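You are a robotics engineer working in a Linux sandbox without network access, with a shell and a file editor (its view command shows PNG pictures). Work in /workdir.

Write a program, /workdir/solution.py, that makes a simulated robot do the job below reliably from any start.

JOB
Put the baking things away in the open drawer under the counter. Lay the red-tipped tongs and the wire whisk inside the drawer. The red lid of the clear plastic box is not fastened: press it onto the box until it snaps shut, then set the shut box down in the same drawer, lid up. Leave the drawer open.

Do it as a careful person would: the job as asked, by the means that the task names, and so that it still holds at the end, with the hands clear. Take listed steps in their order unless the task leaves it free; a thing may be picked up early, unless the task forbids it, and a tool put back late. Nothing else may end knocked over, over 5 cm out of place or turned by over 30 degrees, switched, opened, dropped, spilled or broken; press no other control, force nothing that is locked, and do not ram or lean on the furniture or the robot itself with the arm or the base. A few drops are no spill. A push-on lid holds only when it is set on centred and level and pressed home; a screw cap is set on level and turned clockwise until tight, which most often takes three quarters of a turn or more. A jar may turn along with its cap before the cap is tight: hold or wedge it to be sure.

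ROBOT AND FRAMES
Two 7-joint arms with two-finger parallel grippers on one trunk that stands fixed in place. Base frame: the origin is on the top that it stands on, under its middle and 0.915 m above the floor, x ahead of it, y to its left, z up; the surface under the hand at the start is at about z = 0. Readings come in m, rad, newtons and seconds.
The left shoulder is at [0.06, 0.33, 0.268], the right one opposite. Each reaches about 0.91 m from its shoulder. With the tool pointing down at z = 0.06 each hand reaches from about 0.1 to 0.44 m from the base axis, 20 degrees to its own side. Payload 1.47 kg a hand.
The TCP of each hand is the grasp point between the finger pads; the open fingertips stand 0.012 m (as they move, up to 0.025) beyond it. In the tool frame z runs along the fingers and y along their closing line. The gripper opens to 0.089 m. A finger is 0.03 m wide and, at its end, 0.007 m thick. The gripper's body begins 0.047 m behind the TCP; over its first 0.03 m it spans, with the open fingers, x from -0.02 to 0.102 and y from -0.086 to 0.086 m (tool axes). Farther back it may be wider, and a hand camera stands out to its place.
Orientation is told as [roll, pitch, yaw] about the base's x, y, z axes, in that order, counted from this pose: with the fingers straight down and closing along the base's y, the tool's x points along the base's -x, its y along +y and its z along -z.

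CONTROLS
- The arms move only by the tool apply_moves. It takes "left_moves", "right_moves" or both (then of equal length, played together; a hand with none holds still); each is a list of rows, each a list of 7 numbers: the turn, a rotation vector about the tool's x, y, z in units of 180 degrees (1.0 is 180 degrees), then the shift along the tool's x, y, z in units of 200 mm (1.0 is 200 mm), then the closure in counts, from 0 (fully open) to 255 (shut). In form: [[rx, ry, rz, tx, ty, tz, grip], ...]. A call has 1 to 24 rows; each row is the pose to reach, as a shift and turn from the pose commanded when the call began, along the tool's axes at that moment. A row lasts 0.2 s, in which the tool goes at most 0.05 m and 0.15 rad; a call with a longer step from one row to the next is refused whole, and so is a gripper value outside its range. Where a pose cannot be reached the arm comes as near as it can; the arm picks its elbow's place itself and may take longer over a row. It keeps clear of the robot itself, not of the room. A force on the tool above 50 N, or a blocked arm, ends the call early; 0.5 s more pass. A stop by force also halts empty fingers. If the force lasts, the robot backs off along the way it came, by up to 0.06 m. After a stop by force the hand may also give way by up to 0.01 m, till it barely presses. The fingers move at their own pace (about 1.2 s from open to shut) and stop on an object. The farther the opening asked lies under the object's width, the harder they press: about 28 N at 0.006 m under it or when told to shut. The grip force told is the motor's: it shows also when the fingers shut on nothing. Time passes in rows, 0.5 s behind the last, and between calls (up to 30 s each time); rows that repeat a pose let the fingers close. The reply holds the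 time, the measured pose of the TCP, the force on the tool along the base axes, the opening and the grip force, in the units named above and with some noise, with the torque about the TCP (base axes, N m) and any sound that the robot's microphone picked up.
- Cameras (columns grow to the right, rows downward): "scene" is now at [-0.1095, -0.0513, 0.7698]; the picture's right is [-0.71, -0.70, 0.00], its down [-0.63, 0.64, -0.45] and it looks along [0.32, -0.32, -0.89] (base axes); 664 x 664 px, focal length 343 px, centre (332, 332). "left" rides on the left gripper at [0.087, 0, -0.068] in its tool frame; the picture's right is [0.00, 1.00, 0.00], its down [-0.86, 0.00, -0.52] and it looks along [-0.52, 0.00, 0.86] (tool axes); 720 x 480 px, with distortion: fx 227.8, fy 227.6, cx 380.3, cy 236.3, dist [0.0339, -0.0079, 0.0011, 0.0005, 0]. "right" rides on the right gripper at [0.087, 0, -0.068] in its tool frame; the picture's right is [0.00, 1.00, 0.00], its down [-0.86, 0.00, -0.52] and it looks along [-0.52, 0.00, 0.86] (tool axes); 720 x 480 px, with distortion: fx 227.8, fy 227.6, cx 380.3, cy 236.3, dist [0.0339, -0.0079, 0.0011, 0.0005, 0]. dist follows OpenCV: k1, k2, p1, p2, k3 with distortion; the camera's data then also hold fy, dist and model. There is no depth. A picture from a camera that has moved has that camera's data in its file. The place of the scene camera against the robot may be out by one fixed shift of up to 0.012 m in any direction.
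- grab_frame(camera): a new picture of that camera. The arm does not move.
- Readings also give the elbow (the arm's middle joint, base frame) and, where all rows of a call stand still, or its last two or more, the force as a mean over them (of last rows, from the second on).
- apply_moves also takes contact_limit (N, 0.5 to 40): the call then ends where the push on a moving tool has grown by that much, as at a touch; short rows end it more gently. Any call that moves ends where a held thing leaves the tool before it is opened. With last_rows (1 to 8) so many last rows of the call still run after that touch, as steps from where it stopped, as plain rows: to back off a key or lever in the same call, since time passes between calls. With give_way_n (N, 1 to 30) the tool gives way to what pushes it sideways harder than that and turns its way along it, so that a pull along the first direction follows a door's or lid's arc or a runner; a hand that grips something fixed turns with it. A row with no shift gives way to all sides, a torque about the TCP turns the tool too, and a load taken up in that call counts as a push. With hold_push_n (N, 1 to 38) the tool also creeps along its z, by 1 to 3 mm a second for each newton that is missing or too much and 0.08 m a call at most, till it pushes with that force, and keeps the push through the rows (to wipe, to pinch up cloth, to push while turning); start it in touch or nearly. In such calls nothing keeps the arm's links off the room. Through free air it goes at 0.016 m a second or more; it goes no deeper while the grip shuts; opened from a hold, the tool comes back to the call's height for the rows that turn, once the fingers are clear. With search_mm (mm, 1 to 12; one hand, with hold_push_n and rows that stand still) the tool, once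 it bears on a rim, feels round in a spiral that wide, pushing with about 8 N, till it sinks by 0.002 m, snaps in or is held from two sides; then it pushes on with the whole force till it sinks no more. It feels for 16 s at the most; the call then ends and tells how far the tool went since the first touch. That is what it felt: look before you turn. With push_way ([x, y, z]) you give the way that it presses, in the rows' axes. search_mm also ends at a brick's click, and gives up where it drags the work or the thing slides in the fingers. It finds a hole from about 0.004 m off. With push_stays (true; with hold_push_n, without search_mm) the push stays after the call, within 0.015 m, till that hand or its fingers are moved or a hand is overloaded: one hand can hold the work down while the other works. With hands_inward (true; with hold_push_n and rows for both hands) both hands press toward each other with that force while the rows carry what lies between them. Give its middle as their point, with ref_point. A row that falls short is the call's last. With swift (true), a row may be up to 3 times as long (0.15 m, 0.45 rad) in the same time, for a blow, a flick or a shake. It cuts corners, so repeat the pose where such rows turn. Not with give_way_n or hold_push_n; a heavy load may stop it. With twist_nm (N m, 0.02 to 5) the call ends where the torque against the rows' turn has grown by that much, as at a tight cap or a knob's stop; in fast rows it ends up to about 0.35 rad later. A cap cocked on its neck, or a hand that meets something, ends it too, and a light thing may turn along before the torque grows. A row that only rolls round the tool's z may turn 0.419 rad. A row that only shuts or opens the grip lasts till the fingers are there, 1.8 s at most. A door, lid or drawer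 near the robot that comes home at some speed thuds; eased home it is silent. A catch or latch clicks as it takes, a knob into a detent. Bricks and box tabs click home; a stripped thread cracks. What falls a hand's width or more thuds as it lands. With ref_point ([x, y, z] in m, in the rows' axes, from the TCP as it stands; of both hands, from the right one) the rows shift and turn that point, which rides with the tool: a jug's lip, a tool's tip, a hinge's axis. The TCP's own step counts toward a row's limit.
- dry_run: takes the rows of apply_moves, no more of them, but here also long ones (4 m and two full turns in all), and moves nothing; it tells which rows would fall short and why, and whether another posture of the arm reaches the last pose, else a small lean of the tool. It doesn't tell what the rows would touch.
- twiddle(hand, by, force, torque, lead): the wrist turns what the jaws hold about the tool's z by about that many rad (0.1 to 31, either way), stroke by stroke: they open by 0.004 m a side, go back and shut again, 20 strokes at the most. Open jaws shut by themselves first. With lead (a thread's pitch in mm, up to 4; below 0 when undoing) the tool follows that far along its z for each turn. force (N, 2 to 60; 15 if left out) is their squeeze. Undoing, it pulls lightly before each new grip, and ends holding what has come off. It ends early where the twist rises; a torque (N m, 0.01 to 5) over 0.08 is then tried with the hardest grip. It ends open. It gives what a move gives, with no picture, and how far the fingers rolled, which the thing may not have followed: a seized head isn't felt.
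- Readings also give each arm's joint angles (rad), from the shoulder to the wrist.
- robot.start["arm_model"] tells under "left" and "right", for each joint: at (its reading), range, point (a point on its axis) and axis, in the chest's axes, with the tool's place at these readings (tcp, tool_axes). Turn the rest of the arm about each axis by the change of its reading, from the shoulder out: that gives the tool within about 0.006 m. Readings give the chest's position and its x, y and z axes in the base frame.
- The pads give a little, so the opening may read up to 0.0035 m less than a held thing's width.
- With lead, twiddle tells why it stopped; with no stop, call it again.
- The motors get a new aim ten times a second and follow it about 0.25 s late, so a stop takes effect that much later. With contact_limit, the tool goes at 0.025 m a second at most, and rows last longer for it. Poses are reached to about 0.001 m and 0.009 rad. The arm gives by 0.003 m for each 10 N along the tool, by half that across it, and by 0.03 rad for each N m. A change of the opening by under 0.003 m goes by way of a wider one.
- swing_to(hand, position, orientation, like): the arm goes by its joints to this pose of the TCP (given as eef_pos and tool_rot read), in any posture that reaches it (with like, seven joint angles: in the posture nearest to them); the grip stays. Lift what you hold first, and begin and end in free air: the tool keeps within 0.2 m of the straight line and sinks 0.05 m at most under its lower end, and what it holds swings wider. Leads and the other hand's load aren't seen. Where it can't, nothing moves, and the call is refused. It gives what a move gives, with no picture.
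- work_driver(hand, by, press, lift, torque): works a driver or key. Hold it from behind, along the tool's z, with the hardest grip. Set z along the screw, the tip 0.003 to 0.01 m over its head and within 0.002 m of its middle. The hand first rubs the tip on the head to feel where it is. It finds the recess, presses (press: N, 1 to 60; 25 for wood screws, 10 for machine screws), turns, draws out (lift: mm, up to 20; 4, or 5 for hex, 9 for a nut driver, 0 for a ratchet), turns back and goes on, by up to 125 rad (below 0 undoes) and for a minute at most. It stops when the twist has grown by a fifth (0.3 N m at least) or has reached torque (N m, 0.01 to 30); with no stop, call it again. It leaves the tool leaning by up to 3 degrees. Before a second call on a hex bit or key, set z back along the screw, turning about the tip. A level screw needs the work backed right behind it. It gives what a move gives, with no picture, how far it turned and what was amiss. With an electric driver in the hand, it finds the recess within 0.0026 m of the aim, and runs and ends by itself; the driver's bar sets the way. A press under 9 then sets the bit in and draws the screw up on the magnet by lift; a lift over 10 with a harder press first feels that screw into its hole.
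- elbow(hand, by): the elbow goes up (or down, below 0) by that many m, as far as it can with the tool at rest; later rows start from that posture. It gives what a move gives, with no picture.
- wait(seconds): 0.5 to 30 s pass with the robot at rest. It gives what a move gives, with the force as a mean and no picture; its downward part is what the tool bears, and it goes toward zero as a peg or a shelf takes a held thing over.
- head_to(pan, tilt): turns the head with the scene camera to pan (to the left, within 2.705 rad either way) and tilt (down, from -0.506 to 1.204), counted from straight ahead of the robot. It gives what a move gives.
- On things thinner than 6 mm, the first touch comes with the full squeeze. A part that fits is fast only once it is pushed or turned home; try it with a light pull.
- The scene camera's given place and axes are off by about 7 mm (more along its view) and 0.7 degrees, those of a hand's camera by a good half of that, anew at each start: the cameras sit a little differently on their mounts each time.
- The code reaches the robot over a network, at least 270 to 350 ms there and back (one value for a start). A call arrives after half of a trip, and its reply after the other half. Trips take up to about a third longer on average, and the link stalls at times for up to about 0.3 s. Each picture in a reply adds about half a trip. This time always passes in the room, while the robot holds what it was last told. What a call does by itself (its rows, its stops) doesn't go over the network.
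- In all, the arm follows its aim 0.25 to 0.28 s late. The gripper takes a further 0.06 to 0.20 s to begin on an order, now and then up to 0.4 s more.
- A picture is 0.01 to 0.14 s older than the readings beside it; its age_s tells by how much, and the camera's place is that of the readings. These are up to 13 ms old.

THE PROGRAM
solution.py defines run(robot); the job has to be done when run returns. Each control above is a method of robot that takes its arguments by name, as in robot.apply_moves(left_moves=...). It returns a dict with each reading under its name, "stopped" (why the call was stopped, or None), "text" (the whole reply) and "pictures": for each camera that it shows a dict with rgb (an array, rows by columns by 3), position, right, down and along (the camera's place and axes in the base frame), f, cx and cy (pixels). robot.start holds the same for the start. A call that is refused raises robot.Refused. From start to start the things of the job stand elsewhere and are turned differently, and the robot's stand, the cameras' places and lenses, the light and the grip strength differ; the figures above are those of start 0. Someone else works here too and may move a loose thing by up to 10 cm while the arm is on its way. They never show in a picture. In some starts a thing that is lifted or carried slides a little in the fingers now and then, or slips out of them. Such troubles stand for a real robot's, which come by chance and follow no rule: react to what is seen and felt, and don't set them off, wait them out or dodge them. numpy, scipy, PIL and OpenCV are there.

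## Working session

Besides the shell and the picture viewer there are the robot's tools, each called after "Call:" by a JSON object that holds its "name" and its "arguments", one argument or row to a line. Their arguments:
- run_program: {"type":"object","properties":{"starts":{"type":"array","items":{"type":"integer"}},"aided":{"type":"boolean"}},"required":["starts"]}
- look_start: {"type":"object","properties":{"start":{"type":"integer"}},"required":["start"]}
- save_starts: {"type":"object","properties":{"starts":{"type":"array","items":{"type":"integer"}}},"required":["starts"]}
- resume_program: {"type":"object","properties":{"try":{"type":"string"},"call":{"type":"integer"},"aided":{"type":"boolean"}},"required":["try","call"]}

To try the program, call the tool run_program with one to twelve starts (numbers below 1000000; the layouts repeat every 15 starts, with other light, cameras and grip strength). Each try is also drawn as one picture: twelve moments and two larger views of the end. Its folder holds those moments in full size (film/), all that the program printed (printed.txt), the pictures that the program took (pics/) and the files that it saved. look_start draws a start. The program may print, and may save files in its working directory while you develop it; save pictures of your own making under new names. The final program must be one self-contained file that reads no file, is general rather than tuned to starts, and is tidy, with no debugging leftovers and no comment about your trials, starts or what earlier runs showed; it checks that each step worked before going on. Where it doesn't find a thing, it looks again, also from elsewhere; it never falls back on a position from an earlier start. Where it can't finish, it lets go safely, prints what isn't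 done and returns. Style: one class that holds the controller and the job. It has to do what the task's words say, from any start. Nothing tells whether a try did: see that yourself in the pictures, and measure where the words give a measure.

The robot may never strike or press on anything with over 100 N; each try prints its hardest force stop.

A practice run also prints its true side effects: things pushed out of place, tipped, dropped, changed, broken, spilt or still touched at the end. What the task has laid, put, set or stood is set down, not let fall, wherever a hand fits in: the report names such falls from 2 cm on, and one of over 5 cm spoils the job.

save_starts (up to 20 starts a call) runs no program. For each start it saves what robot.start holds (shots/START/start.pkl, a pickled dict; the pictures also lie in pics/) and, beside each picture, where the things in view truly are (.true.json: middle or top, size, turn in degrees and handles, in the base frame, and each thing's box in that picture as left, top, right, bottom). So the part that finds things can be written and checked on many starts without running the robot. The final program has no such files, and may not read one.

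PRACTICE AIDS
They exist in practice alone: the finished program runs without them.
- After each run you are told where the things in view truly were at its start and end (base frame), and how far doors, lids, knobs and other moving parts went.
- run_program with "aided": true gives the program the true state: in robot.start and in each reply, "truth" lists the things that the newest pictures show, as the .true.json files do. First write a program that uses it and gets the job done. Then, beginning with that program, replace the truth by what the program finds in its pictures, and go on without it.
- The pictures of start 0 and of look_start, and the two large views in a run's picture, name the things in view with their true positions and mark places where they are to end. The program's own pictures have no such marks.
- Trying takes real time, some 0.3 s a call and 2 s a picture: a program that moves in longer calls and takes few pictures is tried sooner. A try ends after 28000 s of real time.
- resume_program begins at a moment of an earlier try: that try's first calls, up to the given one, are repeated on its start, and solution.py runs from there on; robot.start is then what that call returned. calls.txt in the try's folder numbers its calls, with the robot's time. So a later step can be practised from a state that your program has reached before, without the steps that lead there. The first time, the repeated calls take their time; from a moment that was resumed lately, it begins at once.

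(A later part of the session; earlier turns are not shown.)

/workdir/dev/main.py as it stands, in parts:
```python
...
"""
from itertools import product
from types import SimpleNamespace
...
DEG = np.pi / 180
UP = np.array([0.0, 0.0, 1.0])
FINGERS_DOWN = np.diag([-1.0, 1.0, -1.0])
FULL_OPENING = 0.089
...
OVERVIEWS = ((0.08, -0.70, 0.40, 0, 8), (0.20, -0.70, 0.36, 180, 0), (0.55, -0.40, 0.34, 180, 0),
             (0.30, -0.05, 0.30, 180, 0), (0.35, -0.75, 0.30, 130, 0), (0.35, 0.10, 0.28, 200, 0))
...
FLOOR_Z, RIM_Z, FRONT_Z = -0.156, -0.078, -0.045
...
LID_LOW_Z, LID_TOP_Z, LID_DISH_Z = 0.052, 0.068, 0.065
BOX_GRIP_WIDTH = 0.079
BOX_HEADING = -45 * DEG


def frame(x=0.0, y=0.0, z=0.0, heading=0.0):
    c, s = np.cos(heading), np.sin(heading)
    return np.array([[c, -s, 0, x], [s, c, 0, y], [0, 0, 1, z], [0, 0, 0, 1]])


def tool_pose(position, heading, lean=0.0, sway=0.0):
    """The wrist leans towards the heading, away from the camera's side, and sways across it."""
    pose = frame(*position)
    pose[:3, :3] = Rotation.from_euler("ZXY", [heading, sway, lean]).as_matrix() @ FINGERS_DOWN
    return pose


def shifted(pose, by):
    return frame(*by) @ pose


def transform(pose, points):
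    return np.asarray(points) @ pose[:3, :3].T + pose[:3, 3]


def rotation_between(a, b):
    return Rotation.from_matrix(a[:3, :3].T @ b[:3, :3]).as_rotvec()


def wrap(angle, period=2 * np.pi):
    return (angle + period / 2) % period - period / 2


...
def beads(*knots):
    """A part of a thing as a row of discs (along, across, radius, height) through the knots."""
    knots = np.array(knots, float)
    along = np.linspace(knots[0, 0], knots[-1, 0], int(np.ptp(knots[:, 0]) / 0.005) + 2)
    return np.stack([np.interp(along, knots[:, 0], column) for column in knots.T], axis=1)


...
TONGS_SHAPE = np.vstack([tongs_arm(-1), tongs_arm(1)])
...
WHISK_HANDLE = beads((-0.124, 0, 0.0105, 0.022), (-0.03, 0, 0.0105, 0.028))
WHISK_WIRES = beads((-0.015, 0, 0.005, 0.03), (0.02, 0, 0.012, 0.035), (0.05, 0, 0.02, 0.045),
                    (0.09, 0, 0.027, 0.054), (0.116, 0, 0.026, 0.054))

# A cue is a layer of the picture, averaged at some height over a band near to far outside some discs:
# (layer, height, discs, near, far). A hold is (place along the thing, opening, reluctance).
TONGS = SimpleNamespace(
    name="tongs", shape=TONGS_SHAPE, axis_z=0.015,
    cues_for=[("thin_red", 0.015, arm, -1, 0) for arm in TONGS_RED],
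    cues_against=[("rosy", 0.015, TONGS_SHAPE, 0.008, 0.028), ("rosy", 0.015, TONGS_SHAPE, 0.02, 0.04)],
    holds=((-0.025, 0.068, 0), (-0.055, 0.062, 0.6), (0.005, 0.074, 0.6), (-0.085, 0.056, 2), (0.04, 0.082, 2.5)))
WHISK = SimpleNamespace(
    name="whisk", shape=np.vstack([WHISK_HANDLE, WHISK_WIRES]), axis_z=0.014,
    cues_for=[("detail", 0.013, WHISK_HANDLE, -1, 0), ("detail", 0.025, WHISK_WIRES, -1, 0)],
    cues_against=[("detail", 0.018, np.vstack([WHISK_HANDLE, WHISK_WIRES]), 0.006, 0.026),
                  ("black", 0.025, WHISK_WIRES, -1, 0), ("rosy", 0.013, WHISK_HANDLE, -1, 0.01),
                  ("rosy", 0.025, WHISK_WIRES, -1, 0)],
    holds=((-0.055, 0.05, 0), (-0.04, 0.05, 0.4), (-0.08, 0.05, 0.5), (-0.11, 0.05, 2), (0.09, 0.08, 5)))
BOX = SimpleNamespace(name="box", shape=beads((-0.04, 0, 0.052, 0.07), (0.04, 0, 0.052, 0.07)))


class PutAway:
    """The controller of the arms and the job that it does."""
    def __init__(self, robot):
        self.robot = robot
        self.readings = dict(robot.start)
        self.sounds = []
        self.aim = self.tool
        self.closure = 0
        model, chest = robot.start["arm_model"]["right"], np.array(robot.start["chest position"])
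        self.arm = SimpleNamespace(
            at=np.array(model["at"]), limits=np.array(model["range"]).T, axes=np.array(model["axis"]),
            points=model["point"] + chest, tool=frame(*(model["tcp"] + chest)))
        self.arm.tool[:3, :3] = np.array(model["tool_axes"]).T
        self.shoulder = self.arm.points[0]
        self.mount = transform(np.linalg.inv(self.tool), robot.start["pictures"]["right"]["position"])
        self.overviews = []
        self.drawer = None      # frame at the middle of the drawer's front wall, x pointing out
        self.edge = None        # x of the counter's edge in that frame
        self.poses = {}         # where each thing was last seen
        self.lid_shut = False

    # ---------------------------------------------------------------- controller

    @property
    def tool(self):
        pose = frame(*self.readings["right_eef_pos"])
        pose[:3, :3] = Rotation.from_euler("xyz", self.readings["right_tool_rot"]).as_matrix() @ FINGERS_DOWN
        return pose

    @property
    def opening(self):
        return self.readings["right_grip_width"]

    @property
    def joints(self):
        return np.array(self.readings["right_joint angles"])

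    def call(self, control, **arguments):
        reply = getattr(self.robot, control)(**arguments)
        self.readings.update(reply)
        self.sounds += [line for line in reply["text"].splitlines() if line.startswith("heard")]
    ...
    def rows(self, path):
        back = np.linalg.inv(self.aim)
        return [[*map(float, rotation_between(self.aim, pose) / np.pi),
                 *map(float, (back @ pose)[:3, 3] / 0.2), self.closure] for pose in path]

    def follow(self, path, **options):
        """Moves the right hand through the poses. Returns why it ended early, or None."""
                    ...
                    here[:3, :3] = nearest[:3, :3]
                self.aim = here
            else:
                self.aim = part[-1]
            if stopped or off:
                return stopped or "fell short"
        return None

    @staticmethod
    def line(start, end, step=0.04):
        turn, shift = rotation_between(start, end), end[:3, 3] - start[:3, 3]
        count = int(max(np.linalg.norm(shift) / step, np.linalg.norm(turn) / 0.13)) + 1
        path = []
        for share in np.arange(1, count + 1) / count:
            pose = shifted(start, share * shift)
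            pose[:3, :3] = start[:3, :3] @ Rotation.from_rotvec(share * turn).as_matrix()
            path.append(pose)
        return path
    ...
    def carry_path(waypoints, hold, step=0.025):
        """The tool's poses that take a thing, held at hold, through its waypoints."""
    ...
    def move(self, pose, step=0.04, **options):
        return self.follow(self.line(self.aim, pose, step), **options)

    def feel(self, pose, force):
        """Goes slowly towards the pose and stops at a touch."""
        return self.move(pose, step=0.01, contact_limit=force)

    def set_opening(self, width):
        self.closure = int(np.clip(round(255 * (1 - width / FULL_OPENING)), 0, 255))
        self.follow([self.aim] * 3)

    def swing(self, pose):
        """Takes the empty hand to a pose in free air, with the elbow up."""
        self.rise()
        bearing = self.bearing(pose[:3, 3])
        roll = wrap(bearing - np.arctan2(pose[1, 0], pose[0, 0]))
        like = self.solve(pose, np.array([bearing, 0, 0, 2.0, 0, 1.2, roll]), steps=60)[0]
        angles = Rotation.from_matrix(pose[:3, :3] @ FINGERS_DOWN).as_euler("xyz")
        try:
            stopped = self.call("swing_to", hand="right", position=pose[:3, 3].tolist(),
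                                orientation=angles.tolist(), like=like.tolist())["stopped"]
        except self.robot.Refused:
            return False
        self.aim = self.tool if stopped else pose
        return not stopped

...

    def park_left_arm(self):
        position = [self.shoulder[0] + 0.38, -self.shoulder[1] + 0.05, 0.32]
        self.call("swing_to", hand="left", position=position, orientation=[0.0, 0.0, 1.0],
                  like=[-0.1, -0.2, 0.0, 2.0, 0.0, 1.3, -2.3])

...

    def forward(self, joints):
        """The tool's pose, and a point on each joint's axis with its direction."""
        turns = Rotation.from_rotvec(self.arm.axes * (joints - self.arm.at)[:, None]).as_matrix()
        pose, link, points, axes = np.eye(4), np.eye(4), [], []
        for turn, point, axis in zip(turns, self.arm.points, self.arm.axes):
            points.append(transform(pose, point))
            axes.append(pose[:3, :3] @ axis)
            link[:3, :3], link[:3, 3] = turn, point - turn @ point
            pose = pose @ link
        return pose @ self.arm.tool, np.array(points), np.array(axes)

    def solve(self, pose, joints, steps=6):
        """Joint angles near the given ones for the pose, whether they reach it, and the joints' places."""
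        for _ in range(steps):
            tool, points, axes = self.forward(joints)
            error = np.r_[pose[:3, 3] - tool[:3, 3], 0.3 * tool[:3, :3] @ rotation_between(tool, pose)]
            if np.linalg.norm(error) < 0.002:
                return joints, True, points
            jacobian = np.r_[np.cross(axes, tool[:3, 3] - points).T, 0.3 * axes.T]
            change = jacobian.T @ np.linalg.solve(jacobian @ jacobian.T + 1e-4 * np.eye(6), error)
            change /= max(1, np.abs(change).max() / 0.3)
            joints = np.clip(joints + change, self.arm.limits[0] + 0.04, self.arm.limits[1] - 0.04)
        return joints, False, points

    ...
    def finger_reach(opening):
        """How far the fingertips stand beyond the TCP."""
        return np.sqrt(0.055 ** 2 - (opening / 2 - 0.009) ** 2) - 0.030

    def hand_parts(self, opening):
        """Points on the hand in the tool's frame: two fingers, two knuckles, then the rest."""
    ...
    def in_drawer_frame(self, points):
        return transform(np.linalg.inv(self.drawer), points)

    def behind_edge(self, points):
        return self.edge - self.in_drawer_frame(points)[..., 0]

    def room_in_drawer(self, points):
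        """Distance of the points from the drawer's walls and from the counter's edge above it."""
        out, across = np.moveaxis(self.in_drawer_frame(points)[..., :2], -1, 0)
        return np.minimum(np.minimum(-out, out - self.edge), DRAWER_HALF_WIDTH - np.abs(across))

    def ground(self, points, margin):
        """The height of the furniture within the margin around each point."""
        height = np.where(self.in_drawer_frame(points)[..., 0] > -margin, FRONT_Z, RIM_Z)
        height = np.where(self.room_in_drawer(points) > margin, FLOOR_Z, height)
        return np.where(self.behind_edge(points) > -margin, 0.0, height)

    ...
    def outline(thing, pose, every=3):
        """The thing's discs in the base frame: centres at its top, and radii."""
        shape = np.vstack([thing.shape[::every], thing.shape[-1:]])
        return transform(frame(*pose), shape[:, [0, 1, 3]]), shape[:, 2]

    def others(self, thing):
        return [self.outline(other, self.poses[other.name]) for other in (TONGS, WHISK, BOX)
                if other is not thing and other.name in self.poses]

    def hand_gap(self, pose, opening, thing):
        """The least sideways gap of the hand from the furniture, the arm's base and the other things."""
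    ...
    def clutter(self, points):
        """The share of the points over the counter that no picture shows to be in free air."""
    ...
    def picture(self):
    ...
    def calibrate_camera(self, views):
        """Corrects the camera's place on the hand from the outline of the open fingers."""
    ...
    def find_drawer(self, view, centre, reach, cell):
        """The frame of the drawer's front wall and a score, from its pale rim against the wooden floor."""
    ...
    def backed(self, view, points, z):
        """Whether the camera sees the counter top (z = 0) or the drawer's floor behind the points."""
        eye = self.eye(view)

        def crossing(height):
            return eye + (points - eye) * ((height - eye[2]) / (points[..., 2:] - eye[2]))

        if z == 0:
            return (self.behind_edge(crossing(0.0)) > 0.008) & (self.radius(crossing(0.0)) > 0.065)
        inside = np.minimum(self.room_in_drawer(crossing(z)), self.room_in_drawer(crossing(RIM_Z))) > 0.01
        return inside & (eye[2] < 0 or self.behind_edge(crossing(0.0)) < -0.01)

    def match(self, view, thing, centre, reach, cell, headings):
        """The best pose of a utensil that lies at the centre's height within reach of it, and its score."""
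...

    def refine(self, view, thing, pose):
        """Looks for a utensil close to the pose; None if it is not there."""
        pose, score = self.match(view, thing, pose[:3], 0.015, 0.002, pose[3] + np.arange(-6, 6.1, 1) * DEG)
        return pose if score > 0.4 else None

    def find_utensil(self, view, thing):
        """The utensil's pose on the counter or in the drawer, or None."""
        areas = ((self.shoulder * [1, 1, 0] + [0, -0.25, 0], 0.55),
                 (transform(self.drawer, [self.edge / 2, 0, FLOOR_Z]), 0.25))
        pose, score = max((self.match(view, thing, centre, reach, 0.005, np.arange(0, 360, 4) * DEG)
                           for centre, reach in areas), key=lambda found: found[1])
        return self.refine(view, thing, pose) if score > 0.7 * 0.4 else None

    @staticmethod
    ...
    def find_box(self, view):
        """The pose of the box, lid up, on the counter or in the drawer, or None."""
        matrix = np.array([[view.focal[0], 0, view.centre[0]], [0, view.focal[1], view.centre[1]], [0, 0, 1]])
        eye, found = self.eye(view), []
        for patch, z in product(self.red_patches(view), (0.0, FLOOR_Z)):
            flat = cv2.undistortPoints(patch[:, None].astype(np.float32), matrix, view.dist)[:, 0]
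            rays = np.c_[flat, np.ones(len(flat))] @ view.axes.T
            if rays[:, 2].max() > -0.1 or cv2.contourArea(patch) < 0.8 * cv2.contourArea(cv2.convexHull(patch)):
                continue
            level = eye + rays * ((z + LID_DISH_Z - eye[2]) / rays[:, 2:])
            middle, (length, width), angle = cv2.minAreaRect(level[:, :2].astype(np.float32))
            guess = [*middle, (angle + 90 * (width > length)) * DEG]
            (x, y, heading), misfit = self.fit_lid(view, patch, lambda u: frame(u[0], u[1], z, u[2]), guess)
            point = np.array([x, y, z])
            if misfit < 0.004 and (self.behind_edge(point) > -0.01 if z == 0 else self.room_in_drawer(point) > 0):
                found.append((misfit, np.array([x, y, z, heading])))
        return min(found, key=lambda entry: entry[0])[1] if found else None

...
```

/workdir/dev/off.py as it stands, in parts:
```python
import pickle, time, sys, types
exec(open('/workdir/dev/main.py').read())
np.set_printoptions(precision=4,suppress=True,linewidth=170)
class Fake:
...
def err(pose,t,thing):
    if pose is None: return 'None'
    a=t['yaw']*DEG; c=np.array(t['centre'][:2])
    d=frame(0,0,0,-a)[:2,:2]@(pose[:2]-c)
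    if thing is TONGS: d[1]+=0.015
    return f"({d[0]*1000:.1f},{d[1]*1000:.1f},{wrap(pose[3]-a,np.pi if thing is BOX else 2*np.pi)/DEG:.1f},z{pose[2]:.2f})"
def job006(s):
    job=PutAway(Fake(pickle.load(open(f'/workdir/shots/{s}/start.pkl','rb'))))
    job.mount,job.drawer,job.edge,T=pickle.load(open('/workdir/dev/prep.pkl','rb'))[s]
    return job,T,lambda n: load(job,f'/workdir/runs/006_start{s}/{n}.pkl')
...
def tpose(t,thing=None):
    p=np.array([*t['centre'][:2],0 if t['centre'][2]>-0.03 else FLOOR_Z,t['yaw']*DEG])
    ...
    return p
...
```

```bash
cd /workdir; cp dev/main.py dev/main_v0.py; python3 - <<'EOF'
s=open('dev/main.py').read()
def cut(a,b,new):
    global s
    i=s.index(a); j=s.index(b,i) if b else len(s)
    s=s[:i]+new+s[j:]
s=s.replace("from itertools import product","from itertools import islice, product")
s=s.replace('''BOX_GRIP_WIDTH = 0.079
BOX_HEADING = -45 * DEG
''','''BOX_GRIP_WIDTH, BOX_HEADING = 0.079, -45 * DEG

# How well a picture must match for a thing to be worth a closer look, recognised, or beyond doubt.
LIKELY, RECOGNISED, CERTAIN = 0.45, 0.58, 0.72
''')
s=s.replace('''# (layer, height, discs, near, far). A hold is (place along the thing, opening, reluctance).''',
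'''# (layer, height, discs, near, far). A hold is (place along the thing, opening, reluctance).
# The slot is the pose wished for in the drawer's frame: x, y, heading.''')
s=s.replace('name="tongs", shape=TONGS_SHAPE, axis_z=0.015,','name="tongs", shape=TONGS_SHAPE, slot=(-0.24, -0.115, np.pi), lifts=(0.04, 0.075),')
s=s.replace('name="whisk", shape=np.vstack([WHISK_HANDLE, WHISK_WIRES]), axis_z=0.014,','name="whisk", shape=WHISK_SHAPE, slot=(-0.085, 0.035, np.pi / 2), lifts=(0.04, 0.075),')
s=s.replace('("detail", 0.018, np.vstack([WHISK_HANDLE, WHISK_WIRES]), 0.006, 0.026),','("detail", 0.018, WHISK_SHAPE, 0.006, 0.026),')
s=s.replace('''(0.116, 0, 0.026, 0.054))
''','''(0.116, 0, 0.026, 0.054))
WHISK_SHAPE = np.vstack([WHISK_HANDLE, WHISK_WIRES])
''')
cut('BOX = SimpleNamespace(','\n\n\nclass','''BOX = SimpleNamespace(
    name="box", shape=beads((-0.04, 0, 0.052, 0.07), (0.04, 0, 0.052, 0.07)),
    slot=(-0.298, 0.1, BOX_HEADING), lifts=(0.02, 0.07))
THINGS = (TONGS, WHISK, BOX)''')
s=s.replace("for other in (TONGS, WHISK, BOX)","for other in THINGS")
s=s.replace('''def transform(pose, points):''','''def backed_off(pose, distance):
    return pose @ frame(z=-distance)


def transform(pose, points):''')
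s=s.replace("        self.lid_shut = False\n","        self.laid = set()       # things that the hand has set down in the drawer\n")
cut('    def swing(self','    def park_left_arm','''    def polar(self, pose):
        """Bearing, radius, height, the wrist's roll, lean and sway of a pose of the tool."""
        heading, sway, lean = Rotation.from_matrix(pose[:3, :3] @ FINGERS_DOWN).as_euler("ZXY")
        bearing = self.bearing(pose[:3, 3])
        return np.array([bearing, self.radius(pose[:3, 3]), pose[2, 3], wrap(bearing - heading + np.pi), lean, sway])

    def arc(self, end):
        """A path around the arm's base that turns the hand the way that the wrist's range allows."""
        start = self.polar(self.aim)
        start[3] = self.joints[6] + wrap(start[3] - self.joints[6])
        change = self.polar(end) - start
        way = np.linalg.norm(change[:3] * [start[1] + max(change[1], 0), 1, 1])
        turn = np.linalg.norm([change[0] - change[3], change[4], change[5]]) + abs(change[5])
        count = int(max(way / 0.044, turn / 0.13)) + 1
        path = []
        for bearing, radius, z, roll, lean, sway in start + np.outer(np.arange(1, count + 1) / count, change):
            x, y = self.shoulder[:2] + radius * np.array([np.cos(bearing), np.sin(bearing)])
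            path.append(tool_pose((x, y, z), bearing - roll + np.pi, lean, sway))
        return path

    def aloft(self, pose):
        """The pose moved up and out into free air, clear of the arm's base and the back of the counter."""
        pose = shifted(pose, self.outward(pose[:3, 3]) + UP * max(0.17 - pose[2, 3], 0))
        if self.drawer is not None:
            pose = shifted(pose, self.drawer[:3, 0] * max(self.behind_edge(pose[:3, 3]) - 0.33, 0))
        return pose

    def approach(self, pose):
        """The path of the raised hand to a pose, coming down on it from free air."""
        ready = self.aloft(pose)
        return self.arc(ready) + self.line(ready, pose, 0.03)

    def rise(self):
        """Draws the fingers back from whatever lies between them and brings the hand up into free air."""
        if self.aim[2, 3] > 0.16:
            return
        if self.drawer is not None and self.aim[2, 3] - self.ground(self.aim[:3, 3], 0) < 0.05:
            self.move(backed_off(self.aim, 0.06), step=0.015)
        clear = shifted(self.aim, UP * max(0.04 - self.aim[2, 3], 0.02))
        self.follow(self.line(self.aim, clear, 0.025) + self.line(clear, self.aloft(clear)))

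    def go(self, path):
        stopped = self.follow(path)
        self.require(not stopped, f"the arm did not get through: {stopped}")

    @staticmethod
    def require(condition, trouble):
        if not condition:
            raise RuntimeError(trouble)

''')
s=s.replace('''    def set_opening(self, width):
        self.closure = int(np.clip(round(255 * (1 - width / FULL_OPENING)), 0, 255))
        self.follow([self.aim] * 3)
''','''    def set_opening(self, width):
        closure = int(np.clip(round(255 * (1 - width / FULL_OPENING)), 0, 255))
        if closure != self.closure:
            self.closure = closure
            self.follow([self.aim] * 3)
''')
s=s.replace('''    @property
    def joints(self):''','''    @property
    def holding(self):
        return self.closure == 255 and self.opening > 0.004

    @property
    def lid_shut(self):
        return any("snap" in sound for sound in self.sounds)

    @property
    def joints(self):''')
s=s.replace('''    def forward(self, joints):''','''    def outward(self, point):
        """The shift that takes a point to an easy distance from the arm's base."""
        return (point - self.shoulder) * [1, 1, 0] * max(0.27 / self.radius(point) - 1, 0)

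    def forward(self, joints):''')
cut('    def solve(self','    @staticmethod\n    def finger_reach','''    def solve(self, pose, joints):
        """Joint angles near the given ones for the pose, or None, and the joints' places."""
        for _ in range(8):
            tool, points, axes = self.forward(joints)
            error = np.r_[pose[:3, 3] - tool[:3, 3], 0.3 * tool[:3, :3] @ rotation_between(tool, pose)]
            if np.linalg.norm(error) < 0.002:
                return joints, points
            jacobian = np.r_[np.cross(axes, tool[:3, 3] - points).T, 0.3 * axes.T]
            change = jacobian.T @ np.linalg.solve(jacobian @ jacobian.T + 1e-4 * np.eye(6), error)
            change /= max(1, np.abs(change).max() / 0.3)
            joints = np.clip(joints + change, self.arm.limits[0] + 0.04, self.arm.limits[1] - 0.04)
        return None, points

    def trace(self, path, joints):
        """The joint angles after the path; None if it is out of reach or takes the arm too near the room."""
        for pose in path[::2] + path[-1:]:
            joints, points = self.solve(pose, joints)
            elbow, wrist = points[3], points[5]
            under_cupboards = self.behind_edge(np.array([elbow, wrist])).max() > 0.42
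            if joints is None or under_cupboards or wrist[2] - 0.06 < self.ground(wrist, 0.055):
                return None
        return joints

    def reachable(self, *legs):
        """Asks the robot itself, which also knows its own body, about paths that follow one another."""
        path = [leg[i] for leg in legs
                for i in np.unique(np.linspace(len(leg) - 1, 0, 24 // len(legs)).round().astype(int))]
        try:
            return "fall short" not in self.robot.dry_run(right_moves=self.rows(path))["text"]
        except self.robot.Refused:
            return False

''')
s=s.replace('''        if z == 0:
            return (self.behind_edge(crossing(0.0)) > 0.008) & (self.radius(crossing(0.0)) > 0.065)
        inside = np.minimum(self.room_in_drawer(crossing(z)), self.room_in_drawer(crossing(RIM_Z))) > 0.01
        return inside & (eye[2] < 0 or self.behind_edge(crossing(0.0)) < -0.01)
''','''        near = np.linalg.norm((points - eye)[..., :2], axis=-1) < 0.55
        if z == 0:
            return near & (self.behind_edge(crossing(0.0)) > 0.008) & (self.radius(crossing(0.0)) > 0.065)
        inside = np.minimum(self.room_in_drawer(crossing(z)), self.room_in_drawer(crossing(RIM_Z))) > 0.01
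        return near & inside & (eye[2] < 0 or self.behind_edge(crossing(0.0)) < -0.01)
''')
s=s.replace('"""Whether the camera sees the counter top (z = 0) or the drawer\'s floor behind the points."""','"""Whether the camera sees the counter top (z = 0) or the drawer\'s floor close behind the points."""')
cut('    def refine(self','    @staticmethod\n    def lid_points','''    def find_utensil(self, view, thing):
        """The utensil's likeliest pose on the counter or in the drawer, and its score."""
        areas = ((self.eye(view) * [1, 1, 0], 0.5), (transform(self.drawer, [self.edge / 2, 0, FLOOR_Z]), 0.25))
        pose, _ = max((self.match(view, thing, centre, reach, 0.005, np.arange(0, 360, 5) * DEG)
                       for centre, reach in areas), key=lambda found: found[1])
        return self.refine(view, thing, pose)

''')
s=s.replace('''"""The pose of the box, lid up, on the counter or in the drawer, or None."""''','''"""The pose of the box, lid up, on the counter or in the drawer, and its score."""''')
s=s.replace("eye, found = self.eye(view), []","eye, found = self.eye(view), [(None, 0)]")
cut("            if misfit < 0.004 and",None,'''            if self.behind_edge(point) > -0.01 if z == 0 else self.room_in_drawer(point) > 0:
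                found.append((np.array([x, y, z, heading]), 1 - misfit / 0.008))
        return max(found, key=lambda entry: entry[1])

    def refine(self, view, thing, pose):
        """The thing's pose close to the given one, and its score."""
        if thing is not BOX:
            return self.match(view, thing, pose[:3], 0.016, 0.002, pose[3] + np.arange(-6, 6.1, 1) * DEG)
        seen, score = self.find_box(view)
        if seen is None:
            return pose, 0
        seen[3] = pose[3] + wrap(seen[3] - pose[3], np.pi)
        return seen, score * (np.linalg.norm((seen - pose) * [1, 1, 1, 0.1]) < 0.02)

    def find(self, view, thing):
        if thing is BOX:
            return self.find_box(view)
        if thing.name in self.poses:
            pose, score = self.refine(view, thing, self.poses[thing.name])
            if score > CERTAIN:
                return self.refine(view, thing, pose)
        return self.find_utensil(view, thing)

    # ---------------------------------------------------------------- looking

    def look_from(self, pose):
        self.rise()
        self.set_opening(FULL_OPENING)
        self.go(self.arc(pose))
        return self.picture()

    def overview(self, number):
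        x, y, z, heading, lean = OVERVIEWS[number]
        return self.look_from(tool_pose((x, y, z), heading * DEG, lean * DEG))

    def look_at(self, point):
        """A picture of the point from above, with the camera on the far side of the hand."""
        radius, bearing = self.radius(point), self.bearing(point)
        eye = self.shoulder + np.clip(radius + 0.075, 0.36, 0.7) * np.array([np.cos(bearing), np.sin(bearing), 0])
        eye += self.drawer[:3, 0] * max(self.behind_edge(eye) - 0.36, 0)
        eye[2] = max(point[2] + 0.29, 0.25)
        lean = 14 * DEG - np.arctan2(self.radius(eye) - radius, eye[2] - point[2])
        pose = tool_pose(eye, self.bearing(eye) + np.pi, lean)
        return self.look_from(shifted(pose, -pose[:3, :3] @ self.mount))

    def survey_room(self):
        """Finds the drawer and the counter's edge, and takes note of the things in view."""
        self.overviews = [self.overview(number) for number in range(3)]
        self.calibrate_camera(self.overviews)
        for number in range(2, len(OVERVIEWS)):
            view = self.overviews[2] if number == 2 else self.overview(number)
            drawer, _ = self.find_drawer(view, self.eye(view), 0.4, 0.006)
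            drawer, score = self.find_drawer(view, drawer[:3, 3], 0.02, 0.002)
            if score > CERTAIN:
                break
        self.require(score > CERTAIN, "the open drawer is not to be seen")
        self.drawer = drawer
        self.edge, _ = max(map(self.find_edge, self.overviews[:2]), key=lambda found: found[1])
        for thing in THINGS:
            self.search(thing, self.overviews)

    def search(self, thing, views):
        """Notes the thing's likeliest pose, going through the views until one leaves no doubt."""
        best = LIKELY
        for view in views:
            pose, score = self.find(view, thing)
            if score > best:
                self.poses[thing.name], best = pose, score
            if best > CERTAIN:
                return

    def locate(self, thing):
        """The thing's pose as seen from close by. Looks all over if it is not where it was."""
        for _ in range(4):
            if thing.name not in self.poses:
                self.search(thing, map(self.overview, range(len(OVERVIEWS))))
                self.require(thing.name in self.poses, f"the {thing.name} could not be found")
            expected = self.poses[thing.name]
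            view = self.look_at(expected[:3])
            for other in THINGS:
                pose, score = self.find(view, other)
                if score > (RECOGNISED if other is thing else CERTAIN):
                    self.poses[other.name] = pose
                elif other is thing:
                    del self.poses[thing.name]
            if thing.name in self.poses and np.linalg.norm((self.poses[thing.name] - expected)[:3]) < 0.06:
                return self.poses[thing.name]
        self.require(False, f"the {thing.name} could not be seen from close by")

    def confirm(self, thing):
        """The thing's pose from where the hand now is, just before it is touched."""
        pose, score = self.refine(self.picture(), thing, self.poses[thing.name])
        self.require(score > RECOGNISED, f"the {thing.name} did not stay in place")
        self.poses[thing.name] = pose
        return pose

    # ---------------------------------------------------------------- planning

    def holds(self, thing):
        """Ways to take a utensil, best first: the tool's pose in its frame, and the opening."""
        lying, found = frame(*self.poses[thing.name]), []
        itself, radii = self.outline(thing, self.poses[thing.name])
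        for (along, opening, cost), side, lean, sway in product(
                thing.holds, (0, np.pi), (0, 15, 30, 42, -15), (0, -8, 8, -15, 15)):
            hold = tool_pose((along, 0, 0.014), side, lean * DEG, sway * DEG)
            fingers = np.vstack(self.hand_parts(opening)[:2] + self.hand_parts(0.02)[:2])
            hold = backed_off(hold, (transform(hold, fingers)[:, 2].min() - 0.0025) / hold[2, 2])
            grasp = lying @ hold
            gap = self.hand_gap(grasp, opening, thing)
            body = transform(grasp, self.hand_parts(opening)[-1])
            over = np.linalg.norm(body[:, None, :2] - itself[:, :2], axis=2) < radii + 0.02
            if gap < 0 or (over & (body[:, None, 2] < itself[:, 2] + 0.005)).any():
                continue
            cost += abs(lean) / 50 + (lean < 0) * 0.5 + abs(sway) / 8 + 300 * max(0.015 - gap, 0)
            cost += 40 * max(0.24 - self.radius(transform(grasp, [0, 0, -0.28])), 0) + 15 * self.clutter(body)
            found.append((cost + 0.2 * abs(self.polar(grasp)[3]), hold, opening))
        return [entry[1:] for entry in sorted(found, key=lambda entry: entry[0])]

    def places(self, thing):
        """Poses on the drawer's floor with room all round the thing, nearest to its slot first."""
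        steps = np.arange(-20, 21) * 0.0125
        shifts = np.array(list(product(steps, steps, [0])))
        centres = transform(self.drawer, shifts + [*thing.slot[:2], FLOOR_Z])
        found = []
        for turn in np.arange(-180, 180, 15) * DEG:
            heading = np.arctan2(self.drawer[1, 0], self.drawer[0, 0]) + thing.slot[2] + turn
            points, radii = self.outline(thing, (0, 0, 0, heading), every=6)
            points = centres[:, None] + points
            room = self.room_in_drawer(points) - radii
            for tops, other_radii in self.others(thing):
                apart = np.linalg.norm(points[:, :, None, :2] - tops[:, :2], axis=3) - other_radii
                room = np.minimum(room, apart.min(axis=2) - radii)
            cost = np.linalg.norm(shifts, axis=1) + 0.15 * abs(wrap(turn, np.pi)) + 0.005 * abs(turn)
            found += [(cost[i], np.r_[centres[i], heading]) for i in np.flatnonzero(room.min(axis=1) > 0.02)]
        return [pose for _, pose in sorted(found, key=lambda entry: entry[0])[:600]]

    def routes(self, thing, hold, place):
        """Waypoints that take a thing to just above its place, over the counter or the drawer all the way."""
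        start = self.poses[thing.name]
        change = self.polar(frame(*place) @ hold) - self.polar(frame(*start) @ hold)
        turn = change[0] - change[3]
        out, across, _ = self.in_drawer_frame(start[:3])
        away = start[:3] + self.outward(start[:3])
        gate = transform(self.drawer, [max(out, self.edge), np.clip(across, -0.11, 0.11), 0])
        middle = transform(self.drawer, [self.edge / 2, 0, 0])
        for z, (share, pivot) in product(thing.lifts, ((0, False), (0.4, False), (0, True), (1, False))):
            stops = [(start, 0), (away, 0), (gate, share)] + pivot * [(middle, 0), (middle, 1)] + [(place, 1)]
            route = [np.array([*point[:2], z, start[3] + done * turn]) for point, done in stops]
            yield [start, *route, np.array([*place[:2], place[2] + 0.025, start[3] + turn])]

    def passable(self, thing, route, hold, opening):
        """Whether the lifted thing and the hand stay clear of the arm's base and the other things."""
        tops, radii = self.outline(thing, route[0])
        nearest = min(0.085, (self.radius(tops) - radii).min() - 0.002)
        for pose in self.carry_path(route[1:-1], np.eye(4)):
            tops = transform(pose, thing.shape[::3, [0, 1, 3]])
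            radii = thing.shape[::3, 2]
            if (self.radius(tops) - radii).min() < nearest or self.hand_gap(pose @ hold, opening, thing) < 0:
                return False
            for other, other_radii in self.others(thing):
                apart = np.linalg.norm(tops[:, None, :2] - other[:, :2], axis=2) - other_radii - radii[:, None]
                if ((apart < 0.02) & (other[:, 2] + 0.008 > pose[2, 3])).any():
                    return False
        return True

    def plan(self, thing, holds, standoff):
        """The first of the holds by which the arm can take the thing to a place in the drawer, or None.

        standoff turns the tool's pose at the thing into the one from which it closes in.
        """
        places = self.places(thing)
        for hold, opening in holds[:40]:
            grasp = frame(*self.poses[thing.name]) @ hold
            approach, closing_in = self.approach(standoff(grasp)), self.line(standoff(grasp), grasp)
            joints = self.trace(approach + closing_in, self.joints)
            if joints is None or not self.reachable(approach, closing_in):
                continue
            roomy = (place for place in places if all(
                self.hand_gap(backed_off(frame(*place) @ hold, back), opening, thing) > 0.007 for back in (0, 0.06)))
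            for place in islice(roomy, 0, 12, 4):
                for route in self.routes(thing, hold, place):
                    carry = self.carry_path(route, hold)
                    if (self.passable(thing, route, hold, opening) and self.trace(carry, joints) is not None
                            and self.reachable(approach + closing_in, carry[:len(carry) // 3], carry[len(carry) // 3:])):
                        return SimpleNamespace(hold=hold, opening=opening, approach=approach, route=route)
        return None

    # ---------------------------------------------------------------- the job

    def take(self, thing, plan, standoff):
        """Checks that the thing is still there, closes in on it and grips it."""
        self.set_opening(plan.opening)
        self.go(plan.approach)
        pose = self.confirm(thing)
        shift = pose - plan.route[0]
        plan.route[0], plan.route[1] = pose, plan.route[1] + shift * [1, 1, 0, 1]
        grasp = frame(*pose) @ plan.hold
        self.move(standoff(grasp), step=0.015)
        self.feel(grasp, 5)
        self.require(np.linalg.norm((self.tool - grasp)[:3, 3]) < 0.006, f"the hand met something at the {thing.name}")
        self.set_opening(0)

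    def deliver(self, thing, plan):
        """Carries the held thing into the drawer and sets it down; takes it back if the way is blocked."""
        across = self.carry_path(plan.route[:-1], plan.hold)
        path = across + self.carry_path(plan.route[-2:], plan.hold, step=0.018)
        stopped = self.follow(path)
        if not stopped:
            self.feel(shifted(self.aim, -UP * 0.028), 3)
            stopped = self.tool[2, 3] > path[-1][2, 3] - 0.012 and "it came to rest too high"
        self.require(self.holding, f"the {thing.name} slipped out of the fingers")
        if stopped:
            here = np.argmin([np.abs(pose - self.tool).sum() for pose in path])
            self.follow(self.line(self.aim, path[here], 0.02) + path[:here][::-1])
            self.require(False, f"the {thing.name} could not be taken to the drawer: {stopped}")
        self.set_opening(plan.opening)
        self.poses[thing.name] = np.array([*plan.route[-1][:2], FLOOR_Z, plan.route[-1][3]])
        self.laid.add(thing.name)

    def let_go(self):
        """Sets down what the hand may still hold, and frees the hand."""
        if self.holding:
            self.feel(shifted(self.aim, UP * (FLOOR_Z + 0.02 - self.aim[2, 3])), 3)
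            self.set_opening(self.opening + 0.025)
        self.rise()

    def put_away_utensil(self, thing):
        def standoff(grasp):
            return backed_off(grasp, 0.08)

        in_drawer = self.locate(thing)[2] < 0
        if in_drawer and thing.name in self.laid:
            return
        plan = self.plan(thing, self.holds(thing), standoff)
        if in_drawer and plan is None:
            return
        self.require(plan, f"there is no way to take the {thing.name}")
        self.take(thing, plan, standoff)
        self.require(self.holding, f"the fingers shut beside the {thing.name}")
        self.deliver(thing, plan)
        self.require(self.locate(thing)[2] < 0, f"the {thing.name} did not end in the drawer")

    def touch_lid(self, goal):
        """Sets the open fingertips on the lid, so that they can drag the box to the goal. Returns that hold."""
        start = self.poses[BOX.name]
        for lean, side in product((0, 12, -12, 24, -24), (90, -90)):
            hold = tool_pose((0, 0, LID_DISH_Z + self.finger_reach(FULL_OPENING)), side * DEG, lean * DEG)
            touch = frame(*start) @ hold
            approach = self.approach(shifted(touch, UP * 0.1))
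            work = self.line(approach[-1], touch) + self.carry_path([start, goal], hold)
            if (abs(self.polar(touch)[3]) < 2.4 and self.hand_gap(touch, FULL_OPENING, BOX) > 0
                    and self.trace(approach + work, self.joints) is not None and self.reachable(approach, work)):
                break
        else:
            self.require(False, "the lid is out of reach")
        self.go(approach)
        touch = frame(*self.confirm(BOX)) @ hold
        self.move(shifted(touch, UP * 0.03), step=0.02)
        felt = self.feel(shifted(touch, -UP * 0.01), 3)
        self.require(felt and abs(self.tool[2, 3] - touch[2, 3]) < 0.008, "the lid was not felt where it was seen")
        return np.linalg.inv(frame(*self.poses[BOX.name])) @ self.aim

    def shut_lid(self):
        if self.lid_shut:
            return
        self.touch_lid(self.locate(BOX))
        for force in (22, 35):
            if not self.lid_shut:
                self.follow([self.aim] * 10, hold_push_n=force)
        self.rise()
        self.require(self.lid_shut, "the lid did not snap shut")

    def line_up_box(self):
        """Drags the shut box round by its lid until one end faces the open side, near the counter's edge."""
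        start = self.poses[BOX.name]
        goal = start + [0, 0, 0, 1.08 * wrap(BOX_HEADING - start[3], np.pi)]
        goal[:3] += self.drawer[:3, 0] * (self.behind_edge(start[:3]) - 0.085)
        goal[1] = np.clip(goal[1], self.shoulder[1] + 0.23, self.shoulder[1] + 0.35)
        hold = self.touch_lid(goal)
        start = self.poses[BOX.name]
        waypoints = [start, np.array([*goal[:3], start[3]]), goal]
        for pair in zip(waypoints, waypoints[1:]):
            self.follow([self.aim] * 3 + self.carry_path(pair, hold, step=0.008), hold_push_n=6)

    def put_away_box(self):
        def standoff(grasp):
            return shifted(grasp, -0.07 * grasp[:3, 2] * [1, 1, 0])

        self.require(self.lid_shut, "the lid is not shut")
        hold, plan = tool_pose((0.053, 0, 0.0245), 0, 70 * DEG), None
        for _ in range(4):
            pose = self.locate(BOX)
            if pose[2] < 0:
                return
            pose[3] = BOX_HEADING + wrap(pose[3] - BOX_HEADING, np.pi)
            if abs(pose[3] - BOX_HEADING) < 20 * DEG and self.hand_gap(frame(*pose) @ hold, FULL_OPENING, BOX) > 0.01:
                plan = self.plan(BOX, [(hold, FULL_OPENING)], standoff)
            if plan:
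                break
            self.line_up_box()
        self.require(plan, "there is no way to take the box")
        self.take(BOX, plan, standoff)
        self.require(abs(self.opening - BOX_GRIP_WIDTH) < 0.006, "the fingers did not get the box square")
        self.deliver(BOX, plan)
        self.require(self.locate(BOX)[2] < 0, "the box did not end in the drawer")

    def attempt(self, task, step, *arguments):
        """Does a step, from a new look after each setback. Returns whether it worked."""
        for _ in range(6):
            try:
                step(*arguments)
                return True
            except (RuntimeError, self.robot.Refused) as setback:
                print(f"Setback while trying to {task}: {setback}.")
                self.let_go()
        print(f"Not done: {task}.")
        return False

    def run(self):
        self.park_left_arm()
        if not self.attempt("find the drawer", self.survey_room):
            print("Nothing has been put away.")
            return
        self.attempt("lay the tongs in the drawer", self.put_away_utensil, TONGS)
        self.attempt("lay the whisk in the drawer", self.put_away_utensil, WHISK)
        self.attempt("press the lid shut", self.shut_lid)
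        self.attempt("set the box in the drawer", self.put_away_box)


def run(robot):
    PutAway(robot).run()
''')
open('dev/main.py','w').write(s)
EOF
cat > dev/debug.py <<'EOF'


# ======== practice-only logging
import pickle, time
np.set_printoptions(precision=4, suppress=True, linewidth=170)
_n = [0]
def _wrap(name, show=None, quiet=False):
    f = getattr(PutAway, name)
    def g(self, *a, **k):
        t0 = time.process_time()
        r = f(self, *a, **k)
        msg = show(self, a, k, r) if show else ''
        if msg is not None:
            print(f"[{self.readings.get('time_s', 0):.0f}s] {name} {msg}" + (f" cpu {time.process_time()-t0:.0f}" if time.process_time()-t0 > 5 else ''))
        return r
    setattr(PutAway, name, g)
def _truth(self, thing):
    for t in self.readings.get('truth', []):
        if t['name'] == {'box': 'lid'}.get(thing.name, thing.name): return t
def _err(self, thing, pose):
    t = _truth(self, thing)
    if t is None or pose is None or 'yaw' not in t: return ''
    a = t['yaw'] * DEG; d = frame(0, 0, 0, -a)[:2, :2] @ (pose[:2] - np.array(t['centre'][:2]))
    if thing is TONGS: d[1] += 0.015
    return f"err({d[0]*1000:.0f},{d[1]*1000:.0f},{wrap(pose[3]-a, np.pi if thing is BOX else 2*np.pi)/DEG:.0f})"
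def _p(p): return 'None' if p is None else f"({p[0]:.3f},{p[1]:.3f},{p[2]:.2f},{p[3]/DEG:.0f})"
_call = PutAway.call
def _c(self, control, **k):
    r = _call(self, control, **k)
    if control == 'grab_frame':
        _n[0] += 1
        st = {a: b for a, b in self.readings.items() if a not in ('pictures', 'arm_model')}
        pickle.dump({**r['pictures']['right'], 'state': st, 'job': (self.mount, self.drawer, self.edge, dict(self.poses))}, open(f'v{_n[0]:02d}.pkl', 'wb'))
    else:
        heard = [l for l in r['text'].splitlines() if l.startswith('heard')]
        if heard or (r['stopped'] and 'as was asked' not in r['stopped']): print('   !', control, r['stopped'], heard, self.tool[:3, 3])
    return r
PutAway.call = _c
_last = [None]
_refine = PutAway.refine
def _r(self, v, th, p):
    _last[0] = _refine(self, v, th, p); return _last[0]
PutAway.refine = _r
_confirm = PutAway.confirm
def _cf(self, th):
    old = self.poses[th.name].copy()
    try: return _confirm(self, th)
    finally: print(f"   confirm v{_n[0]} {th.name} {_last[0][1]:.2f} shift", ((_last[0][0] - old) * [1000, 1000, 0, 57.3]).round()[[0, 1, 3]], _err(self, th, _last[0][0]))
PutAway.confirm = _cf
_scores = {}
_find = PutAway.find
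def _f(self, v, th):
    r = _find(self, v, th); _scores[th.name] = r[1]; return r
PutAway.find = _f
_wrap('survey_room', lambda s, a, k, r: f"drawer {s.drawer[:2,3]} edge {s.edge:.3f} " + ' '.join(f"{n}{_p(p)}{_scores[n]:.2f}" for n, p in s.poses.items()))
_wrap('locate', lambda s, a, k, r: f"v{_n[0]} {a[0].name} {_p(r)} {_scores[a[0].name]:.2f} {_err(s, a[0], r)}")
def _plan(s, a, k, r):
    if r is None: return f"{a[0].name} None of {len(a[1])}"
    h, sw, l = Rotation.from_matrix(r.hold[:3, :3] @ FINGERS_DOWN).as_euler("ZXY") / DEG
    i = [x[0] is r.hold for x in a[1]].index(True)
    return f"{a[0].name} #{i} hold {r.hold[:3,3].round(3)} side {h:.0f} lean {l:.0f} sway {sw:.0f} lift {r.route[1][2]} n{len(r.route)} turn {(r.route[-1][3]-r.route[0][3])/DEG:.0f} to {_p(r.route[-1])}"
_wrap('plan', _plan)
_wrap('take', lambda s, a, k, r: f"width {s.opening:.4f} q {s.joints.round(1)}")
_wrap('feel', lambda s, a, k, r: f"{'touch' if r else 'free'} z {s.tool[2,3]:.4f} short {np.linalg.norm((s.tool-a[0])[:3,3])*1000:.1f} w {s.opening:.4f}")
_wrap('follow', lambda s, a, k, r: f"fell short {s.tool[:3,3]} q {s.joints.round(2)}" if r == 'fell short' else None)
EOF
cat > dev/build.sh <<'EOF'
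#!/bin/sh
cd /workdir
if [ "$1" = final ]; then cp dev/main.py solution.py; else cat dev/main.py dev/debug.py > solution.py; fi
python3 -m py_compile solution.py
EOF
chmod +x dev/build.sh
cat > /tmp/p.py <<'EOF'
exec(open('/workdir/dev/off.py').read())
Fake.dry_run=lambda s,**k:{'text':'every row is in reach'}
for s in (0,1,4,5,6,8,10,14):
    job,T,ld=job006(s)
    job.overviews=[ld(n) for n in ('survey','survey2','drawer')]
    job.poses={'tongs':tpose(T['tongs'],TONGS),'whisk':tpose(T['whisk']),'box':np.array([job.drawer[0,3]+job.edge-0.08,-0.02,0,BOX_HEADING])}
    for th in THINGS:
        ld(th.name); job.aim=job.tool
        t0=time.time()
        if th is BOX: H=[(tool_pose((0.053, 0, 0.0245), 0, 70 * DEG),FULL_OPENING)]; so=lambda g: shifted(g, -0.07 * g[:3, 2] * [1, 1, 0])
        else: H=job.holds(th); so=lambda g: backed_off(g,0.08)
        r=job.plan(th,H,so)
        if r is None: print(s,th.name,'NONE',len(H),time.time()-t0); continue
        h, sw, l = Rotation.from_matrix(r.hold[:3, :3] @ FINGERS_DOWN).as_euler("ZXY") / DEG
        i = [x[0] is r.hold for x in H].index(True)
        print(s,th.name,f"#{i}/{len(H)} hold {r.hold[:3,3].round(3)} side {h:.0f} lean {l:.0f} sway {sw:.0f} lift {r.route[1][2]} n{len(r.route)} turn {(r.route[-1][3]-r.route[0][3])/DEG:.0f}",job.in_drawer_frame(r.route[-1][:3])[:2].round(3),round(wrap(r.route[-1][3])/DEG),f'{time.time()-t0:.1f}s')
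        job.poses[th.name]=np.array([*r.route[-1][:2],FLOOR_Z,r.route[-1][3]])
EOF
python3 /tmp/p.py
```

```text
0 tongs #0/250 hold [-0.025  0.     0.027] side -0 lean 0 sway 0 lift 0.04 n6 turn -13 [-0.24  -0.115] -180 1.1s
0 whisk #1/144 hold [-0.043  0.003  0.034] side -0 lean 30 sway -8 lift 0.04 n6 turn -115 [-0.073  0.035] 90 1.0s
0 box #0/1 hold [0.053 0.    0.024] side -0 lean 70 sway 0 lift 0.02 n6 turn 0 [-0.298  0.1  ] -45 0.3s
1 tongs #0/250 hold [-0.025  0.     0.027] side 180 lean 0 sway 0 lift 0.04 n6 turn -174 [-0.24  -0.115] 180 1.2s
1 whisk #0/233 hold [-0.055  0.     0.027] side 180 lean 0 sway 0 lift 0.04 n6 turn 155 [-0.098  0.035] 105 1.2s
1 box #0/1 hold [0.053 0.    0.024] side -0 lean 70 sway 0 lift 0.02 n6 turn -0 [-0.298  0.1  ] -45 0.4s
4 tongs #0/250 hold [-0.035  0.     0.032] side 180 lean 30 sway 0 lift 0.04 n6 turn 23 [-0.24  -0.115] -180 1.3s
4 whisk #0/233 hold [-0.055  0.     0.027] side 180 lean 0 sway 0 lift 0.04 n6 turn 114 [-0.098  0.035] 105 1.1s
4 box #0/1 hold [0.053 0.    0.024] side -0 lean 70 sway 0 lift 0.02 n6 turn 0 [-0.298  0.1  ] -45 0.3s
5 tongs #0/183 hold [-0.035  0.     0.032] side 180 lean 30 sway 0 lift 0.04 n6 turn -14 [-0.24  -0.115] 180 1.2s
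5 whisk #0/233 hold [-0.055  0.     0.027] side 180 lean 0 sway 0 lift 0.04 n6 turn 160 [-0.098  0.035] 105 1.1s
5 box #0/1 hold [0.053 0.    0.024] side -0 lean 70 sway 0 lift 0.02 n6 turn 0 [-0.298  0.1  ] -45 0.3s
6 tongs #0/245 hold [-0.025  0.     0.027] side -0 lean 0 sway 0 lift 0.04 n6 turn 143 [-0.24  -0.115] -180 1.2s
6 whisk #0/233 hold [-0.055  0.     0.027] side -0 lean 0 sway 0 lift 0.04 n6 turn -57 [-0.098  0.035] 105 1.1s
6 box #0/1 hold [0.053 0.    0.024] side -0 lean 70 sway 0 lift 0.02 n6 turn 0 [-0.298  0.1  ] -45 0.3s
8 tongs #0/250 hold [-0.025  0.     0.027] side 180 lean 0 sway 0 lift 0.075 n6 turn -21 [-0.24  -0.115] -180 1.2s
8 whisk #0/144 hold [-0.045  0.     0.032] side -0 lean 30 sway 0 lift 0.04 n6 turn 146 [-0.098  0.035] 105 1.0s
8 box #0/1 hold [0.053 0.    0.024] side -0 lean 70 sway 0 lift 0.02 n6 turn -0 [-0.298  0.1  ] -45 0.3s
10 tongs #0/250 hold [-0.029  0.     0.031] side 180 lean 15 sway 0 lift 0.075 n6 turn 14 [-0.24  -0.115] -180 1.2s
10 whisk #0/233 hold [-0.055  0.     0.027] side -0 lean 0 sway 0 lift 0.04 n6 turn -11 [-0.098  0.035] 105 1.0s
10 box #0/1 hold [0.053 0.    0.024] side -0 lean 70 sway 0 lift 0.02 n6 turn -0 [-0.298  0.1  ] -45 0.3s
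14 tongs #0/236 hold [-0.025 -0.002  0.03 ] side -0 lean 0 sway 8 lift 0.075 n6 turn 181 [-0.24  -0.115] -180 1.1s
14 whisk #0/127 hold [-0.045  0.     0.032] side -0 lean 30 sway 0 lift 0.04 n6 turn -169 [-0.098  0.035] 105 0.8s
14 box #0/1 hold [0.053 0.    0.024] side -0 lean 70 sway 0 lift 0.02 n6 turn 0 [-0.298  0.1  ] -45 0.3s
```

```bash
cd /workdir; sed -i 's/slot=(-0.085, 0.035, np.pi \/ 2)/slot=(-0.095, 0.035, 102 * DEG)/' dev/main.py; dev/build.sh
```

```text
(no output)
```

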